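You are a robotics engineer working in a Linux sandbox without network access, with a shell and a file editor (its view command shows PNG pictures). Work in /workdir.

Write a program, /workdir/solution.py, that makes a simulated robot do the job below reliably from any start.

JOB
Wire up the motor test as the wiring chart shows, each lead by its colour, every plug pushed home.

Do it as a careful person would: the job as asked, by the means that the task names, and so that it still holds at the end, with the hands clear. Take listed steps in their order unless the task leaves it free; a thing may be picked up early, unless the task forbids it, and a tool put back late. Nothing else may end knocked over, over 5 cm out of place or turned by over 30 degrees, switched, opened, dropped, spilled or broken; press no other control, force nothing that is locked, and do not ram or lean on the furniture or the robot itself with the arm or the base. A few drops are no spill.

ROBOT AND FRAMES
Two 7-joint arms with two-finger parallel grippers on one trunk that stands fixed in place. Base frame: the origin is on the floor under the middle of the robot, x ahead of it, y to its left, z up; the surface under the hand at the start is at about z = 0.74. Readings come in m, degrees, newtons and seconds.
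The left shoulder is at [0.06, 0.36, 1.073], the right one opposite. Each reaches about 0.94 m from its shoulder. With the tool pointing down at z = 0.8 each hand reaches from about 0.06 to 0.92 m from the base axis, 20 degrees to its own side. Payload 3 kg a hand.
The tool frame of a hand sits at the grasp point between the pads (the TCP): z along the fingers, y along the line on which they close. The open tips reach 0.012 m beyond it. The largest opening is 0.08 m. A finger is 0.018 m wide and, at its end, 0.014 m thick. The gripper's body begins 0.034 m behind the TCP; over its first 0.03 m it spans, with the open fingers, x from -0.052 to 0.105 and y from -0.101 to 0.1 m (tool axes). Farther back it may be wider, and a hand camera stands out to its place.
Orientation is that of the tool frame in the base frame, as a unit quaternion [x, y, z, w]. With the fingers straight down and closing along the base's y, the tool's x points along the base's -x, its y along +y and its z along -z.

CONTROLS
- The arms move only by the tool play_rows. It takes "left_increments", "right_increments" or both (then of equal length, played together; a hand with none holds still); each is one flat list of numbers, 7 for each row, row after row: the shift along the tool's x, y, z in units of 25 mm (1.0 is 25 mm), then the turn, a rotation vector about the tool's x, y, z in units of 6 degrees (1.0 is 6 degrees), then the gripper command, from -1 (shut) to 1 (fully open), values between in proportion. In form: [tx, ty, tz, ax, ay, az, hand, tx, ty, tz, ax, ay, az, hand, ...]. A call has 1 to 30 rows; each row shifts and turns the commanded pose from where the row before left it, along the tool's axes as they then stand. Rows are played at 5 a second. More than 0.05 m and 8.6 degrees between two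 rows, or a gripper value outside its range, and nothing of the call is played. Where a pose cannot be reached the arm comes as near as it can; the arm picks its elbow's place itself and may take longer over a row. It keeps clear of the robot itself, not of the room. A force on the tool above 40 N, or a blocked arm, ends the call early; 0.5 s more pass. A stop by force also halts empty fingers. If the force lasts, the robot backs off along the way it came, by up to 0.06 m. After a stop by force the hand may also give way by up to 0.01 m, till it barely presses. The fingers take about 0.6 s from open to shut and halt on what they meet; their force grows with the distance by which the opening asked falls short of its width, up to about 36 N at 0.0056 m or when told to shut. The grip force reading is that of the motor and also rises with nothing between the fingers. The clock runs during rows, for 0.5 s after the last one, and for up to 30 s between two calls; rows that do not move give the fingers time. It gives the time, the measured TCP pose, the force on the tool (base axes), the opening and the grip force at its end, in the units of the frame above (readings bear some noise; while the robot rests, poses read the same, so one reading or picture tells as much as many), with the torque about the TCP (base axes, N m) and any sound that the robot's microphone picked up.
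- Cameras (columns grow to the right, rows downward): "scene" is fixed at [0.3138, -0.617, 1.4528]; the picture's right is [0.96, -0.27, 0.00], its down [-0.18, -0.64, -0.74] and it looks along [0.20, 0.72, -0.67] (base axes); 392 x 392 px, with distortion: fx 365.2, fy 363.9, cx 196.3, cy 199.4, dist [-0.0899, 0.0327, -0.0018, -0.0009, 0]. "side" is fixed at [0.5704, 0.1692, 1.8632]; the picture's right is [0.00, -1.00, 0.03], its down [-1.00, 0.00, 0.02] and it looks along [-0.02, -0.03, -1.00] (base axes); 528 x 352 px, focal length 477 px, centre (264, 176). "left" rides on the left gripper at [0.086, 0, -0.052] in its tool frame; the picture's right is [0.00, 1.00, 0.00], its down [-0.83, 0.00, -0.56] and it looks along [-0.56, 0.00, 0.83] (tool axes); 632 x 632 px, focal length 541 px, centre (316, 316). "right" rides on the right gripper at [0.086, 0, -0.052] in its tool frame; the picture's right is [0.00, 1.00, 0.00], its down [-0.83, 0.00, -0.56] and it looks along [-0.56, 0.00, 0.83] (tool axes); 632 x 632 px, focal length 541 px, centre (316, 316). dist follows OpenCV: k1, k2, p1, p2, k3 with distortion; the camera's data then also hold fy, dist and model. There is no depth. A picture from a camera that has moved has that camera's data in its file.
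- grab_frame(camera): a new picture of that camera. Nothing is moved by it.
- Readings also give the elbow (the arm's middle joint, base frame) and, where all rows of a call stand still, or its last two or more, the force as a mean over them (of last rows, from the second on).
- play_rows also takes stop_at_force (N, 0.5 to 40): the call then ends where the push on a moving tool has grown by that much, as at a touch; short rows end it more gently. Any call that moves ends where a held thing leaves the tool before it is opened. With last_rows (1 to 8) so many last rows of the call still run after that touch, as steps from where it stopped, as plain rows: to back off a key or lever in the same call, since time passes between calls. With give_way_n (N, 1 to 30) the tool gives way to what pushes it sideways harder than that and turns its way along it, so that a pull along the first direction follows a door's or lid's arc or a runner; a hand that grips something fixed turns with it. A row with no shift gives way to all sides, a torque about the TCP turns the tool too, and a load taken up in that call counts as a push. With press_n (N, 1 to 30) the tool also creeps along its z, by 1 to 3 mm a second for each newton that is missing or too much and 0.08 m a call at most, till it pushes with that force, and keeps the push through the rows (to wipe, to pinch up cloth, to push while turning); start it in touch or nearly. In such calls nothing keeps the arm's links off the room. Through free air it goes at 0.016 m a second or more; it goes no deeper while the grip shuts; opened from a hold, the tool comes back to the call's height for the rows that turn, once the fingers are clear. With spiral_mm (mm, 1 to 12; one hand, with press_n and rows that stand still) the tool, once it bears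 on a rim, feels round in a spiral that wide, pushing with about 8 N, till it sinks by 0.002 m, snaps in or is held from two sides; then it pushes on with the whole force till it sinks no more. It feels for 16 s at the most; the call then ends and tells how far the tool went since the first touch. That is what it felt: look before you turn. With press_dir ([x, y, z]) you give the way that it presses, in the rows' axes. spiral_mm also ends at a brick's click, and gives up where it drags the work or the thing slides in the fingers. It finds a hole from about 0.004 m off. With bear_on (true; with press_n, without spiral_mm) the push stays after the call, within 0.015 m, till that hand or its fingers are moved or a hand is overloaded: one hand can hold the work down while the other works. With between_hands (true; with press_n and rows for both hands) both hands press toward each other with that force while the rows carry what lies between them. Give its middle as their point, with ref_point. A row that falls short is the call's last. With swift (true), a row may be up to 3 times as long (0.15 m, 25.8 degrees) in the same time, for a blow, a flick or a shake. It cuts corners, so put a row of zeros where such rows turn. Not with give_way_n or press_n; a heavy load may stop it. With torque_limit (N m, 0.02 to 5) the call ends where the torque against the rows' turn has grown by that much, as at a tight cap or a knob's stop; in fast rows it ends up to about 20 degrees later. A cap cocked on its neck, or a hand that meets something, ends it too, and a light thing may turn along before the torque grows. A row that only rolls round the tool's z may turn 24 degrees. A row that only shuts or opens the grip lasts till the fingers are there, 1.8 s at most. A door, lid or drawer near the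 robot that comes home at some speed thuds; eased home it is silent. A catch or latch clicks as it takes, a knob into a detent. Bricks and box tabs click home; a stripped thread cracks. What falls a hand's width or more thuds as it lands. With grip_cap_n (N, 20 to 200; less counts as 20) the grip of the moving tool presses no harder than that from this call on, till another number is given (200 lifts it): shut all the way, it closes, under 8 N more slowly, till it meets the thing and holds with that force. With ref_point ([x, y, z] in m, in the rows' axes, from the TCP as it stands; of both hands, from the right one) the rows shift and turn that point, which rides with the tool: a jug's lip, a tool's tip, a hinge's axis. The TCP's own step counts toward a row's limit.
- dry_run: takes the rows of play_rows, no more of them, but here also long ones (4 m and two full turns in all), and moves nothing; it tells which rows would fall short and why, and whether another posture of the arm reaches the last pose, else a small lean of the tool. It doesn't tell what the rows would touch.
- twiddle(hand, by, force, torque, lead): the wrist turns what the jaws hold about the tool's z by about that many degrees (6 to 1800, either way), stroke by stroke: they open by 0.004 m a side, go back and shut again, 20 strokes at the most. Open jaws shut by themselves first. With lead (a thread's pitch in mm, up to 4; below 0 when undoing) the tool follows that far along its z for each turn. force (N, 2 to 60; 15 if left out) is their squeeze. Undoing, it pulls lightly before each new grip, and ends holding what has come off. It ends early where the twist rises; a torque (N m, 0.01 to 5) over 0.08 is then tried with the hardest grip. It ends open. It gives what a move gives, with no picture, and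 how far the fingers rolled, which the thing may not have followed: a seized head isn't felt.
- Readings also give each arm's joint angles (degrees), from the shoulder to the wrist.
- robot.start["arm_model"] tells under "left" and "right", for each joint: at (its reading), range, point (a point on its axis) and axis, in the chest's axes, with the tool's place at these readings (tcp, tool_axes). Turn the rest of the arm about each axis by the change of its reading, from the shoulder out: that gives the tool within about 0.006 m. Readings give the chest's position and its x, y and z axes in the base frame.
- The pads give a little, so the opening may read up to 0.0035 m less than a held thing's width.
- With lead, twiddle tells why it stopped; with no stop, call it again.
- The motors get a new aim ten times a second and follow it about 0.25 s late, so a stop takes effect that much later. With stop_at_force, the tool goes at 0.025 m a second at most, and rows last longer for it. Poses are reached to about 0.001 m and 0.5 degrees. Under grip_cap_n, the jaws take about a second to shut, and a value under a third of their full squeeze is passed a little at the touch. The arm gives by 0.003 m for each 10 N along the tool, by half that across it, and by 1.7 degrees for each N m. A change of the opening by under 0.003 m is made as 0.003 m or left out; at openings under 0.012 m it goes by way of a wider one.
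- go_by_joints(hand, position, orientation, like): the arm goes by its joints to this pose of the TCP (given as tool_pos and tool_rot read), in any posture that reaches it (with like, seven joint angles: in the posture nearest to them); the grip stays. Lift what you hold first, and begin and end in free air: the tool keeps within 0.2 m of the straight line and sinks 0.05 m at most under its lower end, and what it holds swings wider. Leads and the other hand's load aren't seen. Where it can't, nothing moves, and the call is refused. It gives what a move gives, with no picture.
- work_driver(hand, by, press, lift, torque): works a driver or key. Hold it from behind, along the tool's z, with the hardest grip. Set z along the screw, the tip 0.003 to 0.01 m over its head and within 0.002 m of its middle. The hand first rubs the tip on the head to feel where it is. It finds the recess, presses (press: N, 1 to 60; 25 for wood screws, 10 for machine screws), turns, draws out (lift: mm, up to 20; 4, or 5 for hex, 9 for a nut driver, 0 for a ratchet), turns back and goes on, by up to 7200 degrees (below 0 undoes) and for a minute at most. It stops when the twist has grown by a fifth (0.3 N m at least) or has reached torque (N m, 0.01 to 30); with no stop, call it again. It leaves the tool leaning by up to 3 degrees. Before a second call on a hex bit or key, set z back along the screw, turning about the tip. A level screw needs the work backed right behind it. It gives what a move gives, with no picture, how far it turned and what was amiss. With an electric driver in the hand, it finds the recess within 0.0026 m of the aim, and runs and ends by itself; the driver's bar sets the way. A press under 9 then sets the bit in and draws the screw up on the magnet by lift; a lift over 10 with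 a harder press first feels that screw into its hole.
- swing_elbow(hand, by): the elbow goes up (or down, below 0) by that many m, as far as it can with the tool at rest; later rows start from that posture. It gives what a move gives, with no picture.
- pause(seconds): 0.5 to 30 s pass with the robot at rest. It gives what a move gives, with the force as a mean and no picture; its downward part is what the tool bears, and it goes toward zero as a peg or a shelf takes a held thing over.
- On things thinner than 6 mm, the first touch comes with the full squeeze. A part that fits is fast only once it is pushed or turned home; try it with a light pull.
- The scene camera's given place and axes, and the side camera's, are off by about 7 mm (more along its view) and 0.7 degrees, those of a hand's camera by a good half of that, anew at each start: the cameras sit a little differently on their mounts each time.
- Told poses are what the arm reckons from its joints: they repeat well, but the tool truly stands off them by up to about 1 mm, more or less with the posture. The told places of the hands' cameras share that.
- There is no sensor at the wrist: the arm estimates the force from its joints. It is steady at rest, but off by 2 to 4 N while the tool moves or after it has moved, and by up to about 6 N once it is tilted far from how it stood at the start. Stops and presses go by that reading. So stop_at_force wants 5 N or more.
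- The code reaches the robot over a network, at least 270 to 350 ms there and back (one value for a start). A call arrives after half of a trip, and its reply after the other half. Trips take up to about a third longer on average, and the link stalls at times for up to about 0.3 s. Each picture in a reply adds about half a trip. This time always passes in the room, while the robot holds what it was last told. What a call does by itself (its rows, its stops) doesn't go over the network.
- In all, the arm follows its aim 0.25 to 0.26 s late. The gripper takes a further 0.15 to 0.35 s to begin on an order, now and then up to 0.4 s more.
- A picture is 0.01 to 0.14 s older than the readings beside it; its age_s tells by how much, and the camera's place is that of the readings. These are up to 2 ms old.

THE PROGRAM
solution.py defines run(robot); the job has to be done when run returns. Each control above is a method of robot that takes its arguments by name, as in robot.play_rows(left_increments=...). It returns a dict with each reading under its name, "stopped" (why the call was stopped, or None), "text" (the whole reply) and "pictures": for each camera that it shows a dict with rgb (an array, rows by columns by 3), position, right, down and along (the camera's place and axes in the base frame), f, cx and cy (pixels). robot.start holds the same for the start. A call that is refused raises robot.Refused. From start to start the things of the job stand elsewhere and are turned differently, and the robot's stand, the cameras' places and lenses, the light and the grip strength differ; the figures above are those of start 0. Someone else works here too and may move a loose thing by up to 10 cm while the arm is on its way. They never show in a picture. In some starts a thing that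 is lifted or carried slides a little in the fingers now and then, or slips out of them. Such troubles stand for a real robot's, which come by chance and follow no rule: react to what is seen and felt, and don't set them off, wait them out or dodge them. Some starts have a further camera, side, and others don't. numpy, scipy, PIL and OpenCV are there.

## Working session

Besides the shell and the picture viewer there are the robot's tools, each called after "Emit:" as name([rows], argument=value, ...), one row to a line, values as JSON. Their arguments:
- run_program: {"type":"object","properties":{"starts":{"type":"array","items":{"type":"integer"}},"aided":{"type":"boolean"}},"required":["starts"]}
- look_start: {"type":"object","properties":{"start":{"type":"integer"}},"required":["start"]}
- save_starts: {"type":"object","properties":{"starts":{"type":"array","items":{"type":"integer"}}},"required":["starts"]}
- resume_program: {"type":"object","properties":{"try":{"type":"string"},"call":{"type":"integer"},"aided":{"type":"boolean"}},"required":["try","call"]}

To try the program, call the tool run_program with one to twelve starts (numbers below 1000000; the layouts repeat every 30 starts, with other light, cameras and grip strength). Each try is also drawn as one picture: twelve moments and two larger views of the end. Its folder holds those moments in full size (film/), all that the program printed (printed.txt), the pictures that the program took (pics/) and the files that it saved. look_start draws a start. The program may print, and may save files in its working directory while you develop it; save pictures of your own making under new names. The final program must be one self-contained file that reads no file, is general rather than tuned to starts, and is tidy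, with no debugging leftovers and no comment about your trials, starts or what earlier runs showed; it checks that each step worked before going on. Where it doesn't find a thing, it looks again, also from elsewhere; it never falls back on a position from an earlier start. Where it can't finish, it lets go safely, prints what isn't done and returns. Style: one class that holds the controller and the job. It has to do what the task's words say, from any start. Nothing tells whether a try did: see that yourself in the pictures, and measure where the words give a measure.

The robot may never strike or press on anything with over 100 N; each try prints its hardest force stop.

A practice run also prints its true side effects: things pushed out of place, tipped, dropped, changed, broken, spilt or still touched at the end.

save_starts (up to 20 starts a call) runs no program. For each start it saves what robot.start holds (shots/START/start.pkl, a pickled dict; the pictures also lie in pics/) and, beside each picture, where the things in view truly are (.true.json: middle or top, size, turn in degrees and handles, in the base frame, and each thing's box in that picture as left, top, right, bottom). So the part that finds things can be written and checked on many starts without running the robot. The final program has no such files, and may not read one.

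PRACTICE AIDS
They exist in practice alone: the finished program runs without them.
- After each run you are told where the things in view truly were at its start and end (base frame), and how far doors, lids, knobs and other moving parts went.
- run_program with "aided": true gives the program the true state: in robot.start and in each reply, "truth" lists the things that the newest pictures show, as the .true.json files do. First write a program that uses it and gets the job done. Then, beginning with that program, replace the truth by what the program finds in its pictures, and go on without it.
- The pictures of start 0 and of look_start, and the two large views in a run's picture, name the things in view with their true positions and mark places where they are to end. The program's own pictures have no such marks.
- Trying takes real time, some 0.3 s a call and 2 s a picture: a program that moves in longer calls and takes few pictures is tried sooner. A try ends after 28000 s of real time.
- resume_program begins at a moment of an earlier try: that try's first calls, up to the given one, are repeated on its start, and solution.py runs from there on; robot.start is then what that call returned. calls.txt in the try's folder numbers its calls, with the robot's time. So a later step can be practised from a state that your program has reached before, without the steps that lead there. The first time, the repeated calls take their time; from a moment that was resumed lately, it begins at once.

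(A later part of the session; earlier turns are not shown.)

```bash
cd /workdir; cat dev/p1.py; cat dev/p2.py; cat dev/kin.py; cat dev/k2.py
```

```text
import sys; sys.path.insert(0,'/workdir/dev')
from u import *
from scipy.optimize import minimize, least_squares
from scipy.spatial.transform import Rotation as Rot
CAM=np.array([0.0864,0,-0.052]); AX=np.array([[0,1,0],[-0.8267,0,-0.5627],[-0.5627,0,0.8267]]).T
def samp(img,u,v):
    sh=np.shape(u); u=np.asarray(u,'f4').reshape(-1,sh[-1]); v=np.asarray(v,'f4').reshape(-1,sh[-1])
    o=cv2.remap(img,u,v,cv2.INTER_LINEAR); return o.reshape(sh+o.shape[2:])
def fingers(p,x1=0.009,z2=-0.0065):
    g=cv2.GaussianBlur(np.log(p['rgb'].astype('f4').mean(2)+20),(0,0),1.3)
    gx=cv2.Sobel(g,cv2.CV_32F,1,0)/8
    o=p['opening']/2; t=np.linspace(0,1,12)
    E=[];S=[]
    for s in(-1,1):
        E.append(np.c_[t*0+x1,t*0+s*(o+0.0092),z2+0.001+t*0.012]); S.append(s)
        E.append(np.c_[x1-0.002-t*0.014,t*0+s*(o+0.00815),t*0+z2]); S.append(s)
    E=(np.array(E)-CAM)@AX; S=np.array(S)[:,None]
    def score(T,roll=0):
        Q=E[None]-T[:,None,None,:]
        u=(Q[...,0]+roll*Q[...,1])/Q[...,2]*p['f']+p['cx']-0.5; v=(Q[...,1]-roll*Q[...,0])/Q[...,2]*p['f']+p['cy']-0.5
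        e=samp(gx,u.reshape(len(T),-1),v.reshape(len(T),-1)).reshape(u.shape)*S
        return np.sqrt(np.maximum(e.mean(2),1e-4)).mean(1)
    best=(-1,None)
    for dz in np.arange(-0.011,0.0111,0.0007):
        T=np.stack(np.meshgrid(np.arange(-.01,.0101,.0003),np.arange(-.011,.0111,.0006),[dz]),-1).reshape(-1,3)
        sc=score(T); k=sc.argmax()
        if sc[k]>best[0]: best=(sc[k],T[k])
    x0=np.r_[best[1]*1000,0]
    r=minimize(lambda x:-score(x[None,:3]/1000,x[3]/50)[0],x0,method='Nelder-Mead',options=dict(initial_simplex=np.vstack([x0,x0+0.3*np.eye(4)]),xatol=0.01,fatol=1e-6))
    return r.x,-r.fun
if __name__=='__main__':
    A=[]
    for s in range(10):
        L=log('012',s)
        for i in(5,6):
            a,b,c=fingers(L[i]),fingers(L[i+2]),fingers(L[i-5])
            print(s,L[i]['hand'][0],a[0].round(2),'%.2f'%a[1],(b[0]-a[0]).round(2),(c[0]-a[0]).round(2),'%.2f'%c[1]); A.append(a[0])
    print(np.mean(A,0),np.std(A,0))
from p1 import *
WOOD=np.array([1.25,1,0.675])
PAINT={'blue':(-0.13,-0.22,0.6),'cream':(0.02,0.07,1.6),'black':(0.02,0.03,0.3),'brown':(0.17,0.05,0.5),'grey':(-0.015,0,0.95),'white':(0.015,0.04,1.7),'red':(0.47,0.02,0.8),'brass':(0.11,0.24,1.1)}
METER=[('white',0.037,0.097,-0.043,0.043)]
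BOXES={'supply':dict(top=0.81,paint='blue',body=(-0.025,0.101,-0.069,0.069),marks=[('black',0.047,0.071,-0.049,-0.027)],sockets={'NEG':(0,0.035,'black'),'POS':(0,-0.035,'red')}),
'switch':dict(top=0.79,paint='cream',body=(-0.025,0.082,-0.044,0.044),marks=[('black',0.039,0.057,-0.013,0.013),('red',0.042,0.057,-0.001,0.010)],sockets={'IN':(0,0.024,'brass'),'OUT':(0,-0.024,'brass')}),
'ammeter':dict(top=0.79,paint='black',body=(-0.022,0.1,-0.051,0.051),marks=METER,sockets={'NEG':(0,0.028,'black'),'POS':(0,-0.028,'red')}),
'voltmeter':dict(top=0.79,paint='brown',body=(-0.022,0.1,-0.051,0.051),marks=METER,sockets={'NEG':(0,0.028,'black'),'POS':(0,-0.028,'red')}),
'stand':dict(top=0.772,paint='grey',body=(-0.054,0.064,-0.122,0.122),marks=[],sockets={'A':(0.03,0.098,'brass'),'B':(0.03,-0.098,'brass'),'C':(-0.03,0.098,'brass'),'D':(-0.03,-0.098,'brass')})}
def prep(p,T=np.zeros(4),gain=None):
    rgb=p['rgb'].astype('f4')
    if gain is None:
        w=np.median(rgb[20:200].reshape(-1,3),0); gain=WOOD*w[1]/w; gain/=gain.mean()
    c=rgb*gain.astype('f4')+6; s=c.sum(2)
    q=dict(p); q['gain']=gain
    q['F']=np.dstack([(c[...,0]-c[...,1])/s,(c[...,1]-c[...,2])/s,np.log(s/np.median(s[20:200]))]).astype('f4')
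    A=np.array([p['right'],p['down'],p['along']]).T
    q['pos']=p['position']+A@T[:3]/1000; q['A']=A@Rot.from_rotvec([0,0,T[3]/50]).as_matrix()
    V,U=np.mgrid[:632,:632]; q['ok']=((V<450)|(abs(U-316)<p['opening']/2*5000-25)).astype('f4')
    return q
def pr(q,P):
    Q=(P-q['pos'])@q['A']; return Q[...,0]/Q[...,2]*q['f']+q['cx']-0.5,Q[...,1]/Q[...,2]*q['f']+q['cy']-0.5
def grid(x,y,z):
    X,Y=np.meshgrid(x,y,indexing='ij'); return np.stack([X,Y,X*0+z],-1)
def rot2(a): c,s=np.cos(np.radians(a)),np.sin(np.radians(a)); return np.array([[c,-s],[s,c]])
def findbox(q,name,res=0.002):
    b=BOXES[name]; x0,x1,y0,y1=b['body']
    tx,ty=np.arange(x0+0.004,x1-0.002,res),np.arange(y0+0.004,y1-0.002,res); X,Y=np.meshgrid(tx,ty,indexing='ij')
    col=lambda n:(PAINT[n][0],PAINT[n][1],np.log(PAINT[n][2]))
    T=np.zeros(X.shape+(3,),'f4'); T[:]=col(b['paint'])
    for n,a0,a1,b0,b1 in b['marks']: T[(X>a0)&(X<a1)&(Y>b0)&(Y<b1)]=col(n)
    for sx,sy,n in b['sockets'].values(): T[np.hypot(X-sx,Y-sy)<0.0095]=col(n)
    W=np.array([1,1,0.02 if name=='stand' else 0.08],'f4')
    T=cv2.GaussianBlur(T*W,(0,0),0.8); F=cv2.GaussianBlur(q['F']*W,(0,0),2)
    mid=q['pos']+q['A'][:,2]*(b['top']-q['pos'][2])/q['A'][2,2]
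    g=np.arange(-0.3,0.3,res); G=grid(g,g,0)[...,:2]; best=(-9,)
    for yaw in range(-30,31,3):
        P=np.dstack([G@rot2(yaw).T+mid[:2],G[...,0]*0+b['top']]); u,v=pr(q,P); I=samp(F,u,v); ok=samp(q['ok'],u,v)
        I=I*ok[...,None]+(1-ok[...,None])*np.float32(col(b['paint']))*W
        S=cv2.matchTemplate(I,T,cv2.TM_CCOEFF_NORMED)
        M=cv2.boxFilter(I[...,:2],-1,T.shape[1::-1],anchor=(0,0))[:S.shape[0],:S.shape[1]]
        seen=cv2.boxFilter(ok,-1,T.shape[1::-1],anchor=(0,0))[:S.shape[0],:S.shape[1]]
        S=(S-3*np.linalg.norm(M-T[...,:2].mean((0,1)),axis=2))*(seen>0.7)
        i,j=np.unravel_index(S.argmax(),S.shape)
        if S[i,j]>best[0]: best=(S[i,j],rot2(yaw)@np.array([g[i]-tx[0],g[j]-ty[0]])+mid[:2],yaw)
    return best
def ring(q,c,span=0.006):
    ang=np.linspace(0,2*np.pi,32,endpoint=False); D=np.c_[np.cos(ang),np.sin(ang),ang*0]
    rad=np.array([0.0012,0.0027,0.0044,0.0082,0.0108])
    F=cv2.GaussianBlur(q['F']*np.float32([1,1,0.15]),(0,0),0.8)
    c=np.array(c,float)
    for sp,st in((span,0.0005),(0.0006,0.0001)):
        g=np.arange(-sp,sp+1e-9,st); C=grid(g+c[0],g+c[1],c[2]).reshape(-1,3)
        P=C[:,None,None,:]+rad[:,None,None]*D; u,v=pr(q,P); I=samp(F,u.reshape(len(C),-1),v.reshape(len(C),-1)).reshape(u.shape+(3,))
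        e=I[:,3]-I[:,4]; m=np.median(e,1); m/=np.linalg.norm(m,axis=1,keepdims=True)+1e-6
        e=np.sort(np.einsum('nkc,nc->nk',e,m),1)[:,4:24].mean(1)
        h=np.sort(I[:,1,:,2]-np.maximum(I[:,0,:,2],I[:,2,:,2]),1)[:,4:24].mean(1)
        d=np.sort(I[:,2,:,2]-I[:,0,:,2],1)[:,4:24].mean(1)
        S=e+np.maximum(np.maximum(h,0.5*d),0)
        k=S.argmax(); c=C[k]
    return c,e[k],h[k],d[k]
if __name__=='__main__':
    import time
    for s in range(10):
        L=log('012',s); T={p['hand']:fingers(p)[0] for p in L[5:7]}; G={p['hand']:prep(p)['gain'] for p in L[:2]}
        Q=[prep(p,T[p['hand']],G[p['hand']]) for p in L[2:4]]
        t=time.time()
        for n,b in BOXES.items():
            out=''
            for q in Q:
                sc,xy,yaw=findbox(q,n); out+=' | %.2f %s %3d'%(sc,xy.round(3),yaw)
                if sc>0.3:
                    for sx,sy,_ in b['sockets'].values():
                        c=np.r_[xy+rot2(yaw)@[sx,sy],b['top']]; r=ring(q,c); out+=' [%.1f %.2f]'%(np.linalg.norm(r[0]-c)*1000,r[1]+max(r[2],r[3]/2))
            print(s,n[:3],out)
    print(time.time()-t)
import numpy as np
from scipy.spatial.transform import Rotation as Rot
def axrot(a, t):
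    K = np.array([[0,-a[2],a[1]],[a[2],0,-a[0]],[-a[1],a[0],0]])
    return np.eye(3)+np.sin(t)*K+(1-np.cos(t))*K@K
class Arm:
    def __init__(s, m, chest):
        s.at=np.radians(m['at']); s.lo,s.hi=np.radians(m['range']).T
        s.pt=np.array(m['point'])+chest; s.ax=np.array(m['axis']); s.ax/=np.linalg.norm(s.ax,axis=1)[:,None]
        s.tcp=np.array(m['tcp'])+chest; s.R=np.array(m['tool_axes']).T
    def fk(s,q):
        R=np.eye(3);t=np.zeros(3);P=[];A=[]
        for i in range(7):
            P.append(R@s.pt[i]+t);A.append(R@s.ax[i])
            Ri=axrot(s.ax[i],q[i]-s.at[i]); t=R@(s.pt[i]-Ri@s.pt[i])+t; R=R@Ri
        return R@s.tcp+t,R@s.R,np.array(P),np.array(A)
    def ik(s,p,R,q,n=60,pull=0.15):
        q=q.copy();mid=(s.lo+s.hi)/2;half=(s.hi-s.lo)/2
        for k in range(n):
            p0,R0,P,A=s.fk(q)
            e=np.r_[p-p0,0.3*Rot.from_matrix(R@R0.T).as_rotvec()]
            J=np.vstack([np.cross(A,p0-P).T,0.3*A.T])
            Ji=J.T@np.linalg.inv(J@J.T+1e-4*np.eye(6))
            d=Ji@e
            if k<n-10: d+=(np.eye(7)-Ji@J)@(-pull*((q-mid)/half)**5/half*3)
            d*=min(1,0.3/(np.abs(d).max()+1e-9)); q=np.clip(q+d,s.lo,s.hi)
        return q,np.linalg.norm(e),np.degrees(np.minimum(q-s.lo,s.hi-q).min())
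import sys,pickle; sys.path.insert(0,'dev')
import numpy as np
from kin import *
from scipy.spatial.transform import Rotation as Rot
np.set_printoptions(precision=2, suppress=True, linewidth=200)
DOWN = np.diag([-1., 1., -1.])
def ry(d): return Rot.from_euler('y', d, degrees=True).as_matrix()
def rz(d): return Rot.from_euler('z', d, degrees=True).as_matrix()
st=pickle.load(open('shots/0/start.pkl','rb'))
ch=np.array(st['chest position'])
A={h:Arm(st['arm_model'][h],ch) for h in('left','right')}
def path(h,q,poses):
    out=[];p0,R0,_,_=A[h].fk(q)
    for p,R in poses:
        rv=Rot.from_matrix(R0.T@R).as_rotvec(); n=max(2,int(np.linalg.norm(rv)/0.2)); worst=0; mm=999
        for k in range(1,n+1):
            q,e,m=A[h].ik(p0+(p-p0)*k/n,R0@Rot.from_rotvec(rv*k/n).as_matrix(),q,n=16); worst=max(worst,e); mm=min(mm,m)
        P=A[h].fk(q)[2]
        out.append((worst,mm,P[5],P[6],np.degrees(q),P[3])); p0,R0=p,R
    return out
if __name__=='__main__':
  for h in A: print(h, np.array(st['arm_model'][h]['range']).tolist()); print(np.array(A[h].pt))
  for pk,hd,s in(('right','left',-1),):
   for H in([0.45,-0.05,0.98],[0.5,0.1,0.98],[0.5,-0.15,0.98]):
    for psi in(0,20):
     for e in(10,30,50):
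      H=np.array(H);R1=rz(s*(90+psi))@ry(e)@DOWN;Pf=R1@ry(90)
      R2=Pf@ry(160)
      a=path(pk,A[pk].at,[(H-R1@[0.014,0,0.0075],R1),(H-Pf[:,2]*0.021,Pf)])
      b=path(hd,A[hd].at,[(H-R2[:,2]*0.012,R2)])
      print(H,psi,e,' | '.join('%.3f m%3.0f wz%.2f %s'%(x[0],x[1],min(x[2][2],x[3][2]),x[4].round().astype(int)) for x in a+b))
```

```bash
cd /workdir; cat dev/e3.py; cat dev/e7.py; cat dev/mont.py; ls runs; cat start0/pics/000_scene.json
```

```text
def run(robot):
    b = B(robot)
    a = np.array([np.cos(np.radians(160)), np.sin(np.radians(160)), 0]); c = np.array([0.443, -0.228, 0.7535])-a*0.003
    R = rz(-20)@DOWN
    b.go('right', (c+[0,0,0.1], R, -0.3))
    b.go('right', (c, R), step=0.02, still=1)
    b.go('right', (c, R, -1), still=3)
    H = np.array([0.45,-0.05,0.98])
    R1 = rz(-90)@ry(50)@DOWN
    Pf = R1@ry(90); f = np.array([0.014,0,0.0075])
    b.go('right', (c+[0,0,0.15], R), (H-R1@f, R1), step=0.03)
    R2 = Pf@ry(160); p2 = H+Pf[:,2]*0.004-R2[:,2]*0.012
    b.go('left', (p2-R2[:,2]*0.05, R2, -0.4)); b.pic('left'); b.pic('right'); b.pic('scene')
    b.go('left', (p2, R2), step=0.01, still=1); b.pic('left'); b.pic('right')
    b.go('left', (p2, R2, -1), still=4)
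    b.go('right', (H-R1@f, R1, -0.3), still=3); b.pic('left'); b.pic('right')
    R3 = Pf@ry(-20); p3 = H-Pf[:,2]*0.025
    b.go('right', (p3, R3), still=1); b.pic('left'); b.pic('right'); b.pic('scene')
    b.go('right', (p3, R3, -1), still=3)
    b.go('left', (p2, R2, -0.4), still=3)
    b.go('left', (p2-R2[:,2]*0.06, R2), ([0.45,0.3,1.0], DOWN)); b.pic('right')
    S = np.array([0.5005,-0.0734,0.7908])
    R4 = ry(-20)@DOWN
    b.go('right', (S+[0,0,0.15], R4), step=0.03); b.pic('right')
    b.go('right', (S+[0,0,0.025+0.014+0.01], R4), step=0.02, still=1); b.pic('right'); b.pic('scene')
def run(robot):
    b = B.__new__(B); b.r=robot; b.t0=time.time(); b.grip={'left':-1,'right':-0.3}
    b.last = robot.pause(seconds=0.5)
    def tr():
        r=robot.grab_frame(camera='right')
        for t in r['truth']:
            if t['name']=='yellow plug' and t['centre'][2]>0.78: print('   TRUE', t['centre'], t['yaw'], t['tilt'])
    H = np.array([0.45,-0.05,0.98])
    R1 = rz(-90)@ry(50)@DOWN
    Pf = R1@ry(90)
    R2 = Pf@ry(160); p2 = H+Pf[:,2]*0.004-R2[:,2]*0.012
    R3 = Pf@ry(-3); p3 = H-Pf[:,2]*0.021+Pf[:,0]*0.0012
    b.go('right', (p3, R3), still=1); b.pic('left'); tr(); b.pic('scene')
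    b.go('right', (p3, R3, -1), still=3); tr()
    b.go('left', (p2, R2, -0.4), still=3); b.pic('left'); tr()
    b.go('left', (p2-R2[:,2]*0.06, R2), ([0.45,0.3,1.0], DOWN)); tr()
    S = np.array([0.5000,-0.0730,0.790])
    R4 = DOWN
    d = list(R4.T@[0,0,-1])
    b.go('right', (S+[0,0,0.15], R4), step=0.03); tr()
    for off in ([0.005,0],[-0.005,0],[0,0.005],[0,0.0022],[0.0022,0],[0,0.0012],[0,0]):
        print('OFF', off)
        for k in range(2): b.go('right', (S+[off[0],off[1],0.022+0.014+0.003], R4), step=0.01, still=1)
        tr()
        p,R = b.pose('right')
        r = b.go('right', (p, R), still=9, press_n=26, press_dir=d); print('  heard', r.get('heard'))
        tr()
        p,R = b.pose('right')
        if r.get('heard'): break
        b.go('right', (p+[0,0,0.03], R), step=0.008)
    b.pic('scene')
    b.go('right', (p, R, -0.4), still=3); tr()
    p,R = b.pose('right')
    b.go('right', (p+[0,0,0.1], R), step=0.02); tr(); b.pic('scene')
import sys,cv2,numpy as np
def mont(files,out,cols=3,size=None):
    ims=[cv2.imread(f) if isinstance(f,str) else f for f in files]
    size=size or max(i.shape[0] for i in ims)
    w=max(int(i.shape[1]*size/i.shape[0]) for i in ims)
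    t=[]
    for f,i in zip(files,ims):
        i=cv2.resize(i,(int(i.shape[1]*size/i.shape[0]),size),interpolation=cv2.INTER_AREA if size<i.shape[0] else cv2.INTER_CUBIC)
        i=np.pad(i,((0,0),(0,w-i.shape[1]),(0,0)))
        if isinstance(f,str): cv2.putText(i,f.split('/')[-1][:-4],(4,14),0,0.45,(0,255,255),1)
        t.append(i)
    while len(t)%cols: t.append(t[0]*0)
    cv2.imwrite(out,np.vstack([np.hstack(t[i:i+cols]) for i in range(0,len(t),cols)]))
if __name__=='__main__':
    mont(sys.argv[4:],sys.argv[1],int(sys.argv[2]),int(sys.argv[3]))
003_start0
004_start0
005_start0
006_start0
007_start0
008_start0
008_start13
008_start16
008_start17
008_start21
008_start6
009_start0
010_start0
011_start0
012_start0
012_start1
012_start2
012_start3
012_start4
012_start5
012_start6
012_start7
012_start8
012_start9
{"position": [0.3138, -0.617, 1.4528], "right": [0.9625, -0.2712, 0.0], "down": [-0.1811, -0.6425, -0.7446], "along": [0.202, 0.7167, -0.6675], "f": 365.2, "cx": 196.3, "cy": 199.4, "fy": 363.9, "dist": [-0.0899, 0.0327, -0.0018, -0.0009, 0], "model": "radial", "age_s": 0.038}
```

View /workdir/start0/pics/000_scene.png

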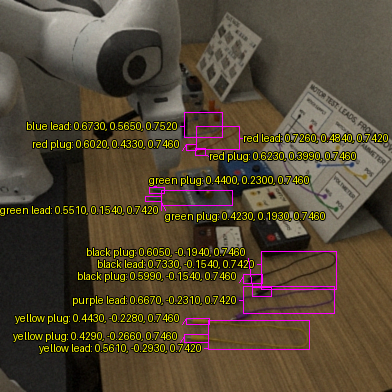

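```bash
cd /workdir; ls runs/012_start0/pics runs/012_start2/pics; python3 dev/mont.py v/a.png 3 632 $(ls runs/012_start2/pics/*.png | sed -n '5,10p')
```

```text
runs/012_start0/pics:
000_left.json
000_left.png
000_right.json
000_right.png
000_scene.json
000_scene.png
000_side.json
000_side.png
002_left.json
002_left.png
003_right.json
003_right.png
006_left.json
006_left.png
007_right.json
007_right.png
009_left.json
009_left.png
012_left.json
012_left.png
013_right.json
013_right.png
015_left.json
015_left.png
016_right.json
016_right.png

runs/012_start2/pics:
000_left.json
000_left.png
000_right.json
000_right.png
000_scene.json
000_scene.png
000_side.json
000_side.png
002_left.json
002_left.png
003_right.json
003_right.png
006_left.json
006_left.png
007_right.json
007_right.png
009_left.json
009_left.png
012_left.json
012_left.png
013_right.json
013_right.png
015_left.json
015_left.png
016_right.json
016_right.png
```

View /workdir/v/a.png

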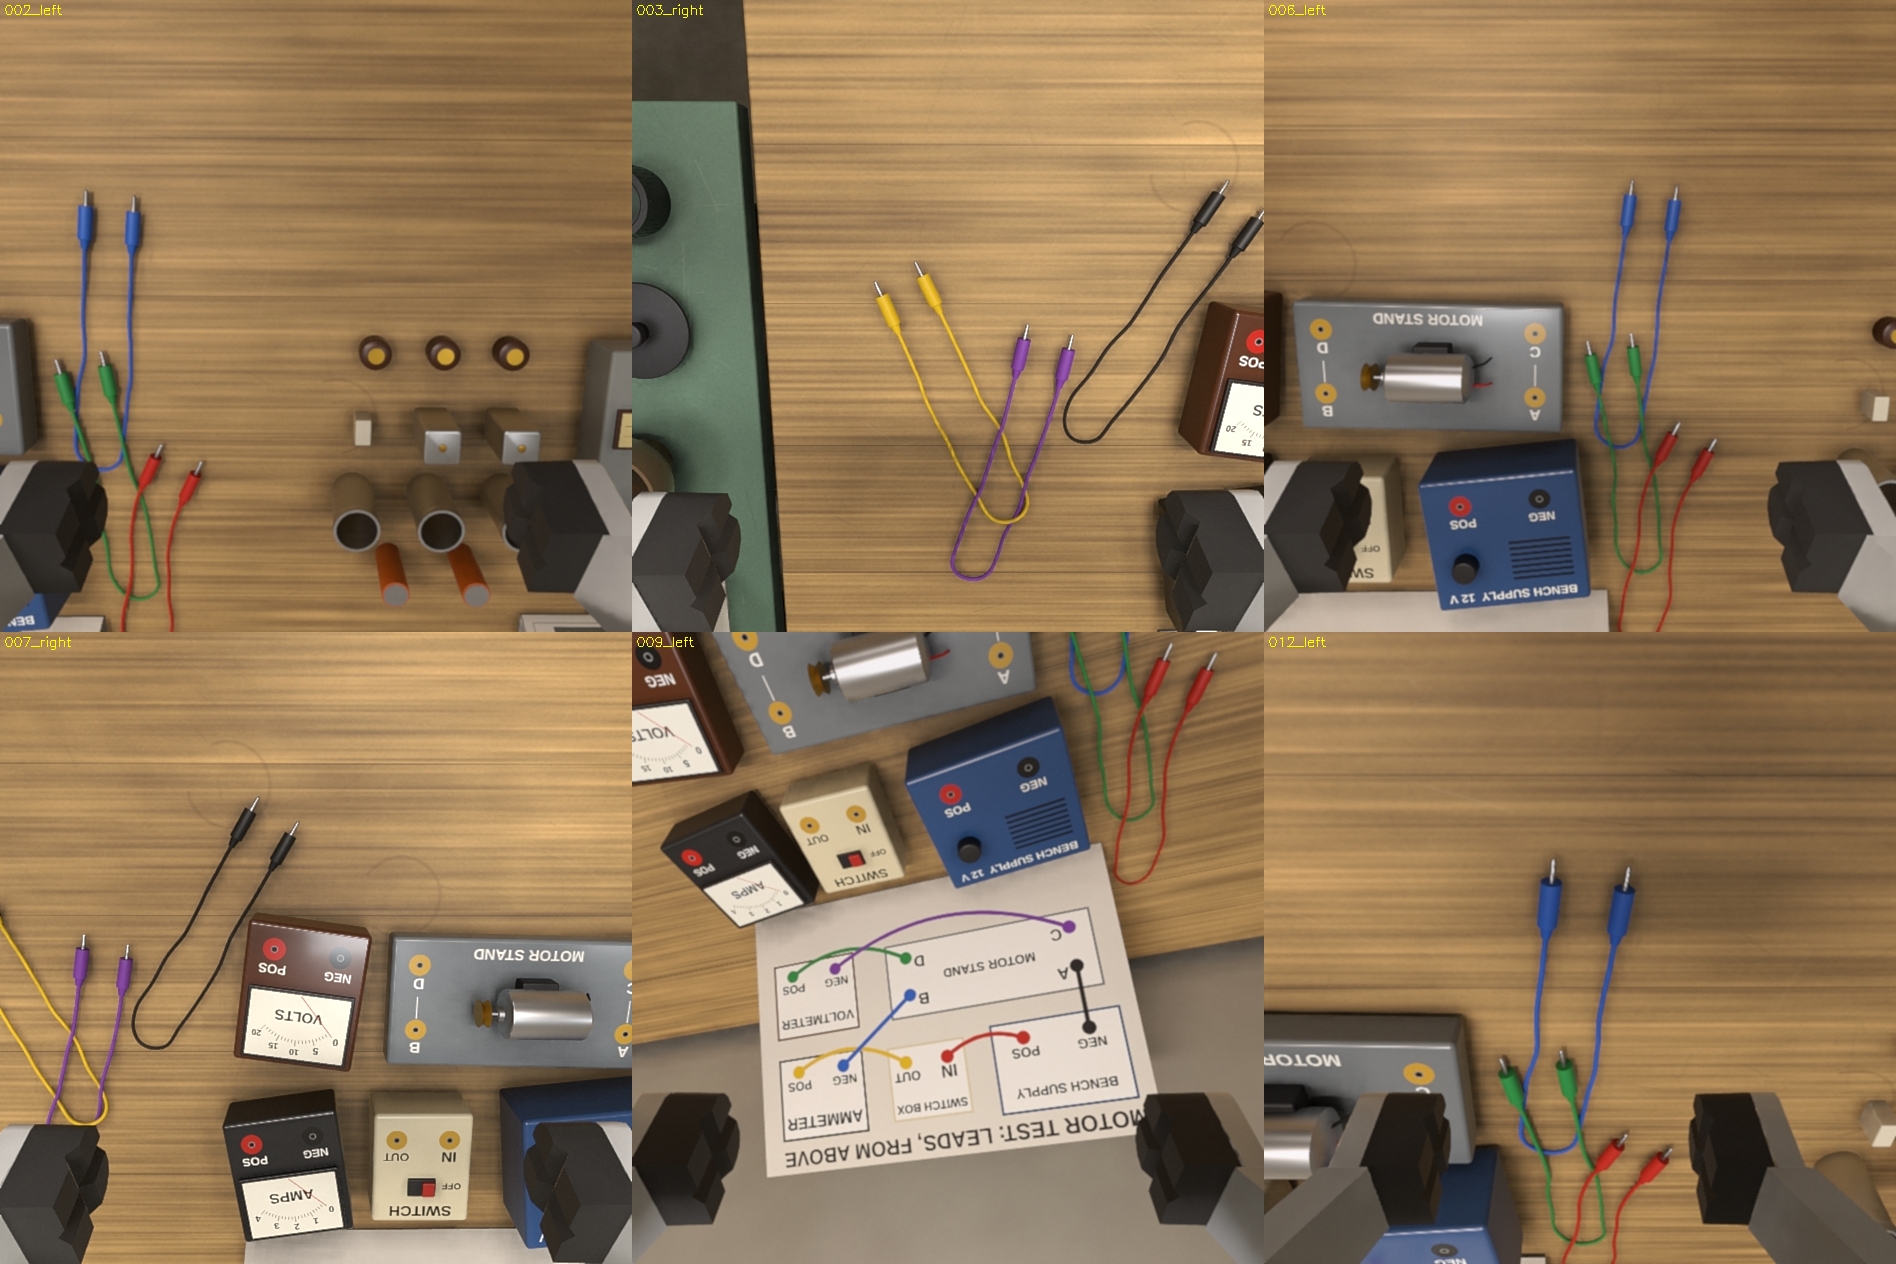

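```bash
cd /workdir; grep -n spiral dev/*.py; ls runs/011_start0/pics runs/005_start0/pics | grep png | tr '\n' ' '; python3 dev/mont.py v/a.png 4 470 $(ls runs/005_start0/pics/*.png | sed -n '5,6p;8,13p') $(ls runs/011_start0/pics/*.png | tail -n 4)
```

```text
dev/e4.py:23:    r = b.go('right', (p, R), still=2, press_n=28, press_dir=d, spiral_mm=4); extra(r)
000_left.png 000_right.png 000_scene.png 000_side.png 008_left.png 009_right.png 010_scene.png 012_left.png 013_right.png 017_left.png 018_right.png 021_left.png 022_right.png 023_scene.png 028_right.png 031_right.png 033_right.png 034_scene.png 021_left.png 022_right.png 023_scene.png 025_right.png 027_left.png 028_right.png 031_right.png 034_right.png 038_right.png 040_right.png 045_right.png 048_right.png 052_right.png 055_right.png 060_right.png 063_right.png 068_right.png 070_right.png 075_right.png 078_right.png 082_right.png 085_right.png 088_scene.png 090_right.png 092_right.png 093_scene.png 
```

View /workdir/v/a.png

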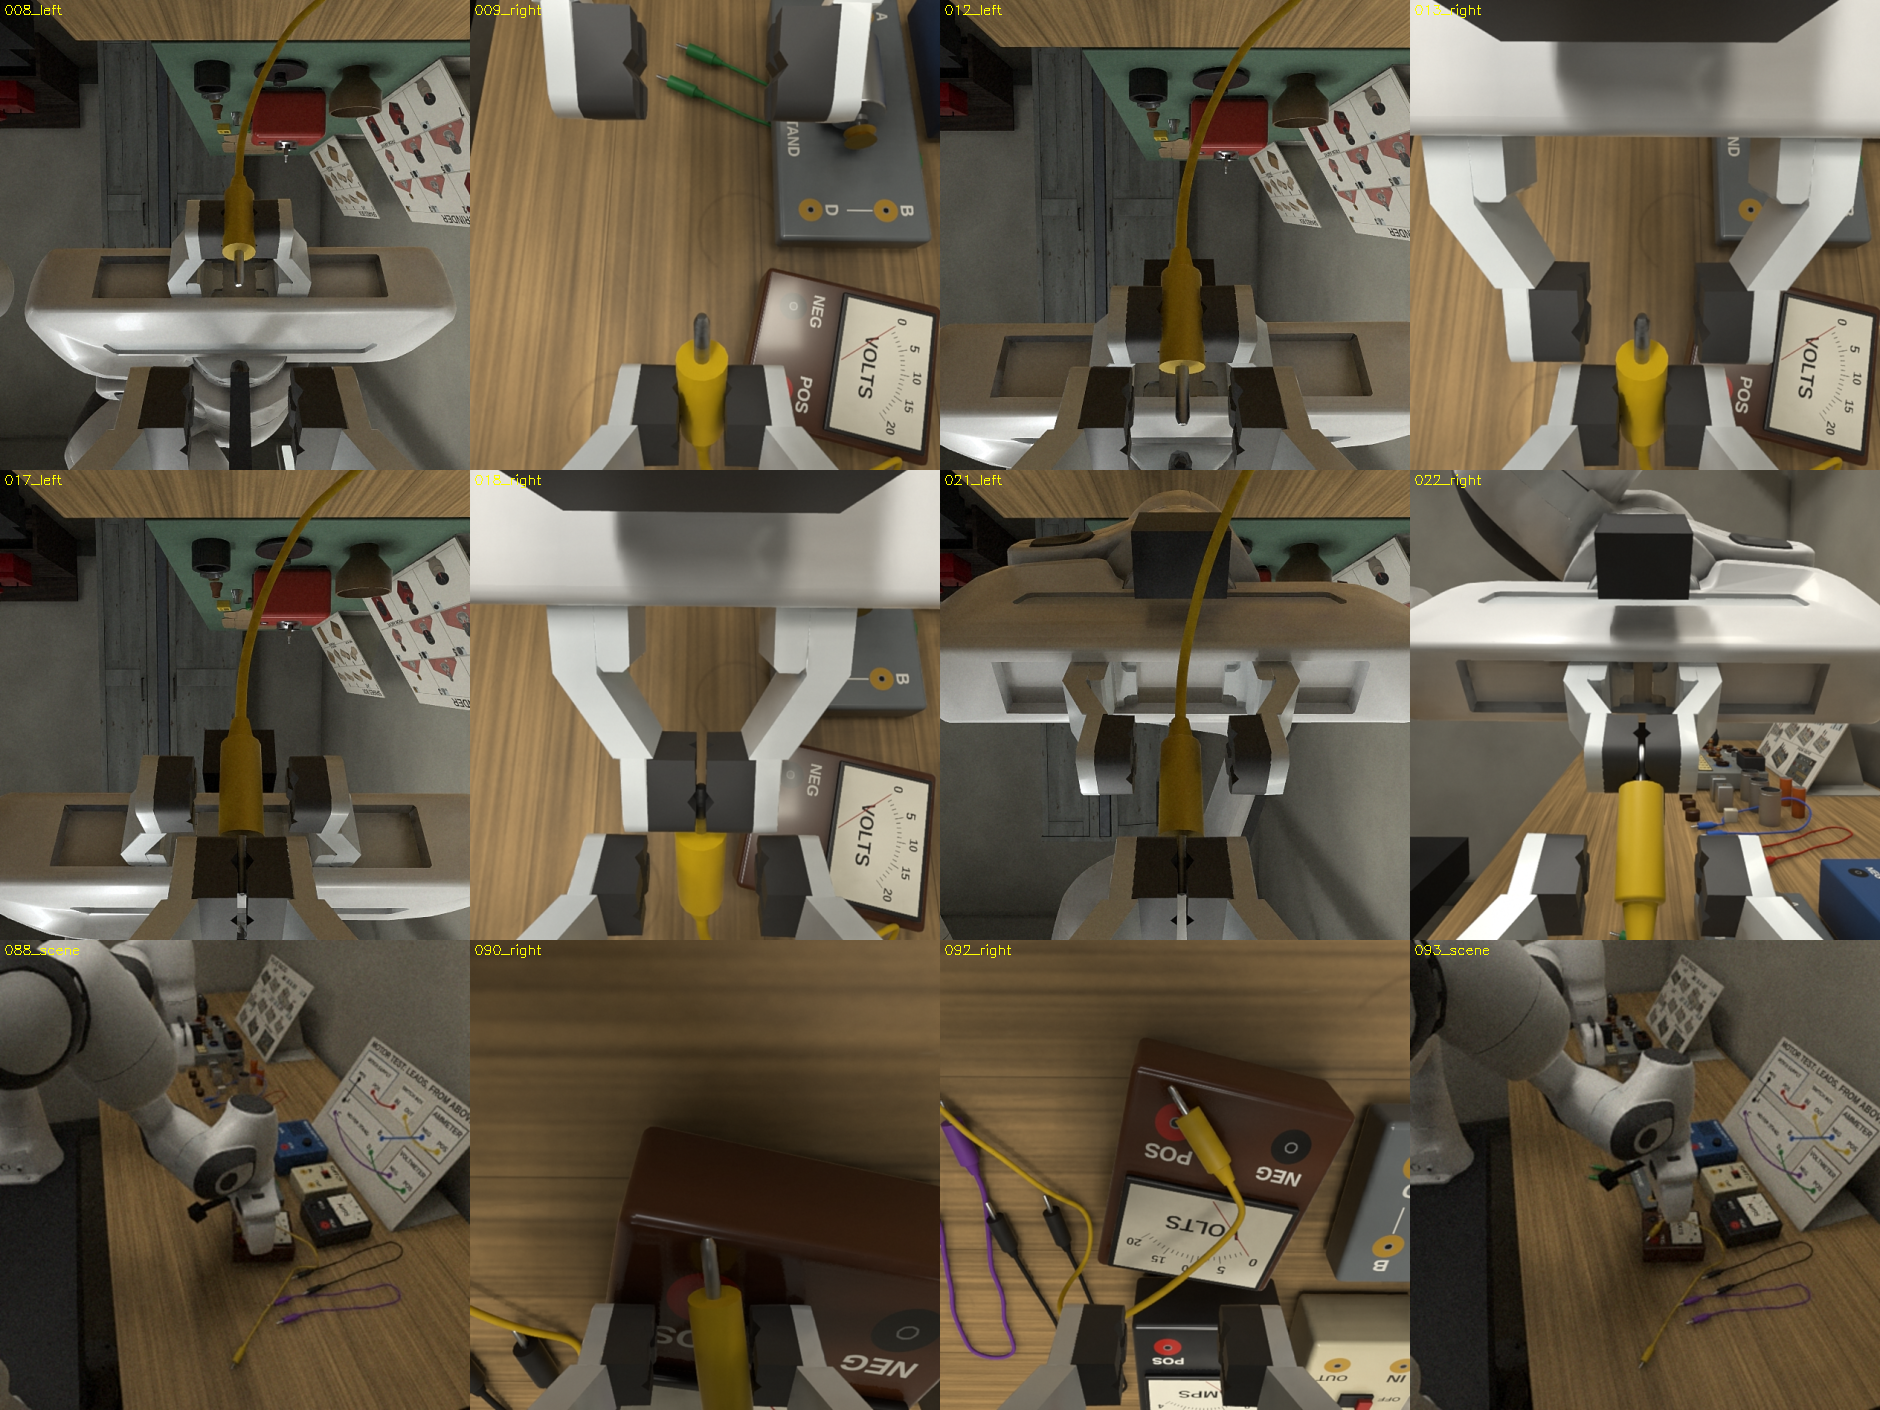

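```bash
cd /workdir; cat dev/e4.py; cut -c1-230 runs/006_start0/printed.txt | head -40; echo; cut -c1-200 runs/011_start0/log.txt | grep -v '^pic' | sed -n '1,14p;36,70p'
```

```text
def extra(r): print([l for l in r['text'].split('\n') if not l.startswith(('left_','right_','chest','clock','right joints','left joints'))], [k for k in r if not k.startswith(('left_','right_','chest','clock'))])
def run(robot):
    b = B.__new__(B); b.r=robot; b.t0=time.time(); b.grip={'left':-0.4,'right':-1}
    b.last = robot.pause(seconds=0.5)
    S = np.array([0.5000,-0.0730,0.790])
    R4 = ry(-20)@DOWN
    r = b.go('right', (S+[0,0,0.0227+0.014+0.001], R4), step=0.004, still=1)
    d = list(R4.T@[0,0,-1])
    for n in (10, 15, 20, 25, 30):
        p,R = b.pose('right')
        r = b.go('right', (p, R), still=6, press_n=n, press_dir=d); extra(r)
        if 'snap' in r['text']: break
    b.pic('right')
    r=robot.grab_frame(camera='right'); truth(r,'yellow plug')
    # pull out again
    p,R = b.pose('right')
    for k in range(4):
        p,R = b.pose('right')
        r = b.go('right', (p+[0,0,0.004], R), still=2, step=0.002); extra(r)
    r = b.go('right', (S+[0.002,0.002,0.0227+0.014+0.003], R4), step=0.004, still=1)
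    r=robot.grab_frame(camera='right'); truth(r,'yellow plug')
    p,R = b.pose('right')
    r = b.go('right', (p, R), still=2, press_n=28, press_dir=d, spiral_mm=4); extra(r)
    r=robot.grab_frame(camera='right'); truth(r,'yellow plug')
right clock 47.6 real 5.8 (3.5) rows 5 [ 0.5008 -0.0732  0.8321] err [0.0003 0.0002 0.0003] aerr 0.27 F [-1.1, 0.6, 2.6] T [-0.08, 0.13, 0.06] open 0.0112 35.7 q [49.4, 20.3, -19.1, 139.2, -40.4, 5.8, 71.8] None []
["right joints allow a turn about the tool's z of: [130.0, -300.0]"]
right clock 49.2 real 8.9 (3.0) rows 4 [ 0.4997 -0.0732  0.8282] err [-0.0008  0.0002  0.0004] aerr 0.45 F [-2.0, 2.1, 4.8] T [0.11, 0.26, 0.09] open 0.0112 35.9 q [49.6, 21.0, -19.4, 139.2, -40.6, 5.1, 72.1] None []
["right joints allow a turn about the tool's z of: [130.0, -300.0]"]
pic right 2.3 None
right clock 51.2 real 13.7 (2.6) rows 3 [ 0.4998 -0.073   0.8259] err [-0.0007  0.0004  0.0011] aerr 0.27 F [-5.4, 1.2, 8.4] T [-0.02, 0.21, 0.06] open 0.0112 36.7 q [50.6, 21.6, -20.5, 139.0, -41.3, 4.7, 73.4] None []
["right joints allow a turn about the tool's z of: [130.0, -300.0]"]
right clock 52.9 real 17.3 (3.6) rows 4 [ 0.5008 -0.073   0.8232] err [0.0003 0.0004 0.0014] aerr 0.50 F [-4.4, 2.1, 10.0] T [0.0, 0.18, -0.02] open 0.0112 36.1 q [51.4, 22.1, -21.2, 138.6, -41.6, 4.8, 74.3] None []
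["right joints allow a turn about the tool's z of: [130.0, -300.0]"]
pic right 1.5 None
right clock 55.1 real 23.1 (4.3) rows 4 [ 0.5007 -0.0729  0.8225] err [0.0002 0.0005 0.0037] aerr 0.36 F [-5.4, 2.6, 17.4] T [-0.1, 0.1, -0.01] open 0.0112 35.9 q [51.2, 22.3, -21.2, 138.7, -41.9, 4.3, 73.9] None []
["right joints allow a turn about the tool's z of: [130.0, -300.0]"]
right clock 56.8 real 27.7 (4.6) rows 4 [ 0.5009 -0.0727  0.8211] err [0.0004 0.0007 0.0053] aerr 0.36 F [-6.2, -1.0, 28.4] T [-0.05, 0.01, 0.02] open 0.0112 36.3 q [50.6, 22.5, -20.5, 138.5, -41.5, 4.3, 73.4] None []
["right joints allow a turn about the tool's z of: [130.0, -300.0]"]
right clock 58.5 real 31.5 (3.7) rows 5 [ 0.5002 -0.073   0.8127] err [-0.0003  0.0004 -0.0001] aerr 0.57 F [-1.4, 0.5, 3.2] T [-0.11, 0.09, 0.0] open 0.0112 36.2 q [53.1, 24.3, -23.1, 138.3, -42.7, 2.5, 75.8] stopped in row 5 (ri
["right joints allow a turn about the tool's z of: [130.0, -300.0]", 'heard: snap', 'stops so far: 1, the hardest at 40 N', 'stopped in row 5 (right hand): the force on the tool passed its limit at 40 N (the readings are from afte
right clock 60.0 real 34.2 (2.8) rows 3 [ 0.5005 -0.073   0.8127] err [0.     0.0004 0.0029] aerr 0.26 F [-4.4, -1.7, 9.4] T [-0.16, 0.09, -0.03] open 0.0112 35.8 q [51.6, 24.1, -21.6, 138.2, -41.8, 2.9, 74.6] None []
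["right joints allow a turn about the tool's z of: [130.0, -300.0]", 'stops so far: 1, the hardest at 40 N']
pic right 1.6 None
right clock 62.7 real 40.4 (4.6) rows 4 [ 0.5014 -0.073   0.8089] err [ 0.0009  0.     -0.0038] aerr 0.35 F [-1.2, 0.1, 2.1] T [-0.12, 0.1, 0.02] open 0.0262 0.0 q [52.0, 24.7, -21.9, 137.8, -41.9, 3.1, 74.8] None []
pic right 2.3 None
right clock 65.3 real 47.0 (4.2) rows 6 [ 0.5001 -0.0731  0.8635] err [-0.0004 -0.0001  0.0008] aerr 0.54 F [-1.9, -0.2, 1.1] T [-0.02, -0.06, -0.09] open 0.0262 0.2 q [46.9, 14.8, -15.9, 140.5, -36.4, 10.5, 66.7] None []
pic right 1.9 None
right clock 67.7 real 51.5 (2.6) rows 5 [ 0.4994 -0.0735  0.9619] err [-0.0011 -0.0005 -0.0008] aerr 0.44 F [-0.5, 0.3, -0.2] T [-0.2, -0.04, 0.18] open 0.0262 0.1 q [30.9, 8.1, 0.8, 123.9, 6.1, 56.3, 27.9] None []
    {'name': 'yellow lead', 'centre': [0.54, -0.156, 0.784], 'corners': [[0.618, -0.14, 0.76], [0.5, -0.073, 0.824], [0.438, -0.268, 0.746], [0.438, -0.268, 0.746]], 'top_z': 0.851}
    {'name': 'yellow plug', 'centre': [0.5, -0.073, 0.801], 'yaw': -99.0, 'tilt': 1, 'foot_top_z': [0.776, 0.826]}
    {'name': 'yellow plug', 'centre': [0.423, -0.286, 0.746], 'yaw': 141.0, 'tilt': 90, 'foot_top_z': [0.738, 0.754]}
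pic scene 1.3 None

right clock 26.8 real 8.3 (6.8) rows 12 [ 0.4501 -0.065   0.9643] err [ 0.0001 -0.0006 -0.0004] aerr 0.18 F [-0.8, 0.3, 2.5] T [-0.19, 0.07, 0.23] open 0.0278 0.1 q [11.4, 43.1, 1.7, 132.0, 107.2, 134
   TRUE [0.45, -0.056, 0.972] -175.0 140
right clock 30.1 real 23.1 (5.1) rows 4 [ 0.4501 -0.0643  0.9651] err [0.0001 0.0001 0.0004] aerr 0.22 F [-1.8, -0.8, 2.3] T [-0.21, 0.1, 0.19] open 0.0112 36.1 q [11.5, 43.0, 1.8, 132.1, 107.3, 134.7
   TRUE [0.45, -0.056, 0.972] -175.0 140
left clock 32.3 real 30.6 (5.2) rows 4 [ 0.4499 -0.0375  0.9887] err [-0.0001 -0.0005 -0.0004] aerr 0.26 F [0.1, -0.6, -1.0] T [0.04, 0.22, 0.0] open 0.0243 0.0 q [82.5, 4.1, -45.7, 137.1, 97.7, 46.5,
   TRUE [0.45, -0.056, 0.972] -175.0 140
left clock 37.4 real 46.5 (11.3) rows 16 [0.448  0.3006 0.9983] err [-0.002   0.0006 -0.0017] aerr 0.54 F [0.0, -0.9, -1.0] T [0.11, -0.04, 0.08] open 0.0243 0.1 q [8.5, -21.6, 0.1, 153.0, 0.3, 48.2, 
   TRUE [0.45, -0.056, 0.972] -175.0 140
right clock 42.6 real 63.8 (15.1) rows 19 [ 0.4996 -0.0729  0.9408] err [-0.0004  0.0001  0.0008] aerr 0.50 F [-1.2, 0.2, 0.8] T [-0.14, 0.12, 0.08] open 0.0112 35.9 q [50.6, 6.9, -17.5, 131.4, 2.8, 4
   TRUE [0.501, -0.073, 0.929] -97.0 4
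OFF [0.005, 0]
right clock 46.6 real 75.0 (8.1) rows 13 [ 0.5045 -0.0739  0.8287] err [-0.0005 -0.0009 -0.0003] aerr 0.32 F [-1.7, -0.8, 1.4] T [-0.07, 0.04, 0.09] open 0.0112 36.3 q [50.0, 22.0, -16.1, 131.2, 12.4,
right clock 47.9 real 78.5 (3.5) rows 2 [ 0.5046 -0.0729  0.8286] err [-0.0004  0.0001 -0.0004] aerr 0.43 F [-1.8, -0.8, 1.4] T [-0.08, 0.0, 0.1] open 0.0112 35.7 q [50.1, 22.1, -16.1, 131.0, 12.4, 28
   TRUE [0.506, -0.073, 0.818] -96.0 4
right clock 71.8 real 140.6 (3.9) rows 3 [ 0.4997 -0.0705  0.8291] err [-0.0003  0.0003  0.0001] aerr 0.54 F [-2.2, 0.6, 0.8] T [-0.08, 0.01, 0.18] open 0.0112 36.3 q [49.0, 21.4, -14.6, 131.9, 11.9, 
right clock 73.1 real 143.2 (2.6) rows 2 [ 0.5006 -0.0707  0.8295] err [0.0006 0.0001 0.0005] aerr 0.51 F [-2.3, 0.7, 0.3] T [-0.2, -0.1, 0.17] open 0.0112 36.1 q [49.0, 21.6, -14.7, 131.3, 11.8, 28.6
   TRUE [0.499, -0.071, 0.821] -97.0 18
right clock 76.5 real 151.9 (7.1) rows 10 [ 0.5035 -0.0705  0.8206] err [ 0.0029  0.0002 -0.0089] aerr 0.28 F [-1.1, -2.5, 25.7] T [-0.19, 0.2, 0.18] open 0.0112 36.0 q [48.2, 23.2, -14.0, 130.6, 12.7
  heard None
   TRUE [0.501, -0.071, 0.812] -97.0 24
right clock 78.8 real 159.0 (4.3) rows 4 [ 0.5003 -0.0702  0.8392] err [-0.0032  0.0003 -0.0114] aerr 0.28 F [-0.6, -0.2, 0.6] T [-0.07, 0.1, 0.05] open 0.0112 35.9 q [49.2, 20.2, -15.0, 131.5, 10.8, 
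OFF [0.0022, 0]
right clock 80.3 real 162.0 (3.0) rows 3 [ 0.503  -0.0733  0.8295] err [ 0.0008 -0.0003  0.0005] aerr 0.26 F [-2.2, 0.0, 2.4] T [-0.06, -0.2, 0.13] open 0.0112 36.3 q [48.7, 21.6, -14.7, 131.5, 11.2, 
right clock 81.6 real 164.5 (2.5) rows 2 [ 0.5019 -0.073   0.8284] err [-0.0003  0.     -0.0006] aerr 0.36 F [-1.4, -0.3, 1.8] T [0.01, -0.1, 0.11] open 0.0112 35.9 q [48.6, 21.7, -14.5, 131.6, 11.2, 
   TRUE [0.5, -0.073, 0.82] -96.0 24
right clock 85.0 real 172.8 (6.3) rows 10 [ 0.5066 -0.0728  0.8179] err [ 0.0047  0.0002 -0.0105] aerr 0.34 F [1.9, -1.8, 24.4] T [-0.25, 0.15, 0.15] open 0.0112 36.8 q [47.6, 23.6, -13.7, 130.7, 12.1
  heard None
   TRUE [0.503, -0.073, 0.811] -96.0 33
right clock 87.2 real 178.6 (4.4) rows 4 [ 0.5014 -0.0734  0.8368] err [-0.0052 -0.0006 -0.0111] aerr 0.00 F [-0.7, 1.6, 0.8] T [-0.26, -0.1, 0.07] open 0.0112 35.5 q [48.5, 20.3, -14.6, 132.1, 10.5, 
OFF [0, 0.0012]
right clock 88.5 real 181.5 (2.8) rows 2 [ 0.5005 -0.0715  0.8286] err [ 0.0005  0.0003 -0.0004] aerr 0.11 F [-0.3, 0.7, 0.6] T [-0.06, 0.1, 0.02] open 0.0112 35.7 q [48.4, 21.5, -14.1, 131.8, 11.0, 2
right clock 89.8 real 183.2 (1.8) rows 2 [ 0.5006 -0.0716  0.8288] err [ 0.0006  0.0002 -0.0002] aerr 0.16 F [-0.1, 0.9, 0.5] T [-0.07, 0.08, 0.01] open 0.0112 35.8 q [48.4, 21.5, -14.1, 131.8, 11.0, 
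   TRUE [0.497, -0.072, 0.822] -96.0 33
right clock 93.3 real 190.3 (5.8) rows 10 [ 0.5046 -0.071   0.813 ] err [ 0.004   0.0006 -0.0158] aerr 0.36 F [5.5, -2.8, 22.9] T [-0.15, 0.21, 0.11] open 0.0112 36.0 q [47.0, 24.1, -12.8, 130.8, 12.4
  heard None
   TRUE [0.5, -0.071, 0.808] -95.0 45
right clock 95.6 real 196.2 (4.0) rows 4 [ 0.4999 -0.0722  0.831 ] err [-0.0047 -0.0012 -0.012 ] aerr 0.62 F [-2.0, 0.8, 0.6] T [-0.18, -0.16, 0.1] open 0.0112 36.0 q [48.2, 21.1, -14.0, 131.9, 10.4, 
OFF [0, 0]
right clock 96.9 real 198.6 (2.4) rows 2 [ 0.4998 -0.0722  0.8295] err [-0.0002  0.0008  0.0005] aerr 0.28 F [-1.5, -0.2, 0.3] T [-0.14, -0.12, 0.14] open 0.0112 36.0 q [48.0, 21.2, -13.8, 132.0, 10.9
right clock 98.2 real 200.5 (1.9) rows 2 [ 0.5006 -0.0736  0.8295] err [ 0.0006 -0.0006  0.0005] aerr 0.28 F [-1.4, -0.4, 0.6] T [-0.12, -0.14, 0.11] open 0.0112 36.8 q [47.9, 21.2, -13.8, 132.1, 10.9
   TRUE [0.496, -0.074, 0.824] -95.0 45
right clock 101.6 real 209.2 (7.5) rows 10 [ 0.5051 -0.0735  0.8031] err [ 0.0045  0.0001 -0.0264] aerr 0.51 F [6.3, -1.8, 15.7] T [-0.16, 0.19, 0.34] open 0.0112 35.7 q [45.9, 25.4, -11.9, 130.4, 13.
  heard None
   TRUE [0.5, -0.073, 0.8] -93.0 68
right clock 103.8 real 215.5 (4.3) rows 4 [ 0.4996 -0.074   0.8262] err [-0.0055 -0.0005 -0.0069] aerr 0.16 F [-1.8, 0.0, -0.1] T [-0.19, -0.28, 0.22] open 0.0109 35.6 q [47.1, 21.5, -13.0, 132.1, 11.
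right clock 106.0 real 221.5 (4.1) rows 4 [ 0.5059 -0.0732  0.8032] err [0.0008 0.0003 0.0001] aerr 0.49 F [-1.5, 0.5, 1.5] T [-0.16, -0.23, 0.11] open 0.024 0.0 q [46.1, 25.5, -12.1, 130.2, 12.2, 25.
   TRUE [0.499, -0.069, 0.802] -116.0 64
right clock 108.4 real 226.0 (2.8) rows 5 [ 0.5054 -0.073   0.9023] err [-0.0005  0.0002 -0.0009] aerr 0.00 F [-0.2, 0.6, 0.5] T [-0.19, 0.07, 0.23] open 0.024 0.1 q [48.5, 12.1, -15.5, 131.1, 5.3, 37
   TRUE [0.501, -0.062, 0.799] -131.0 71
```

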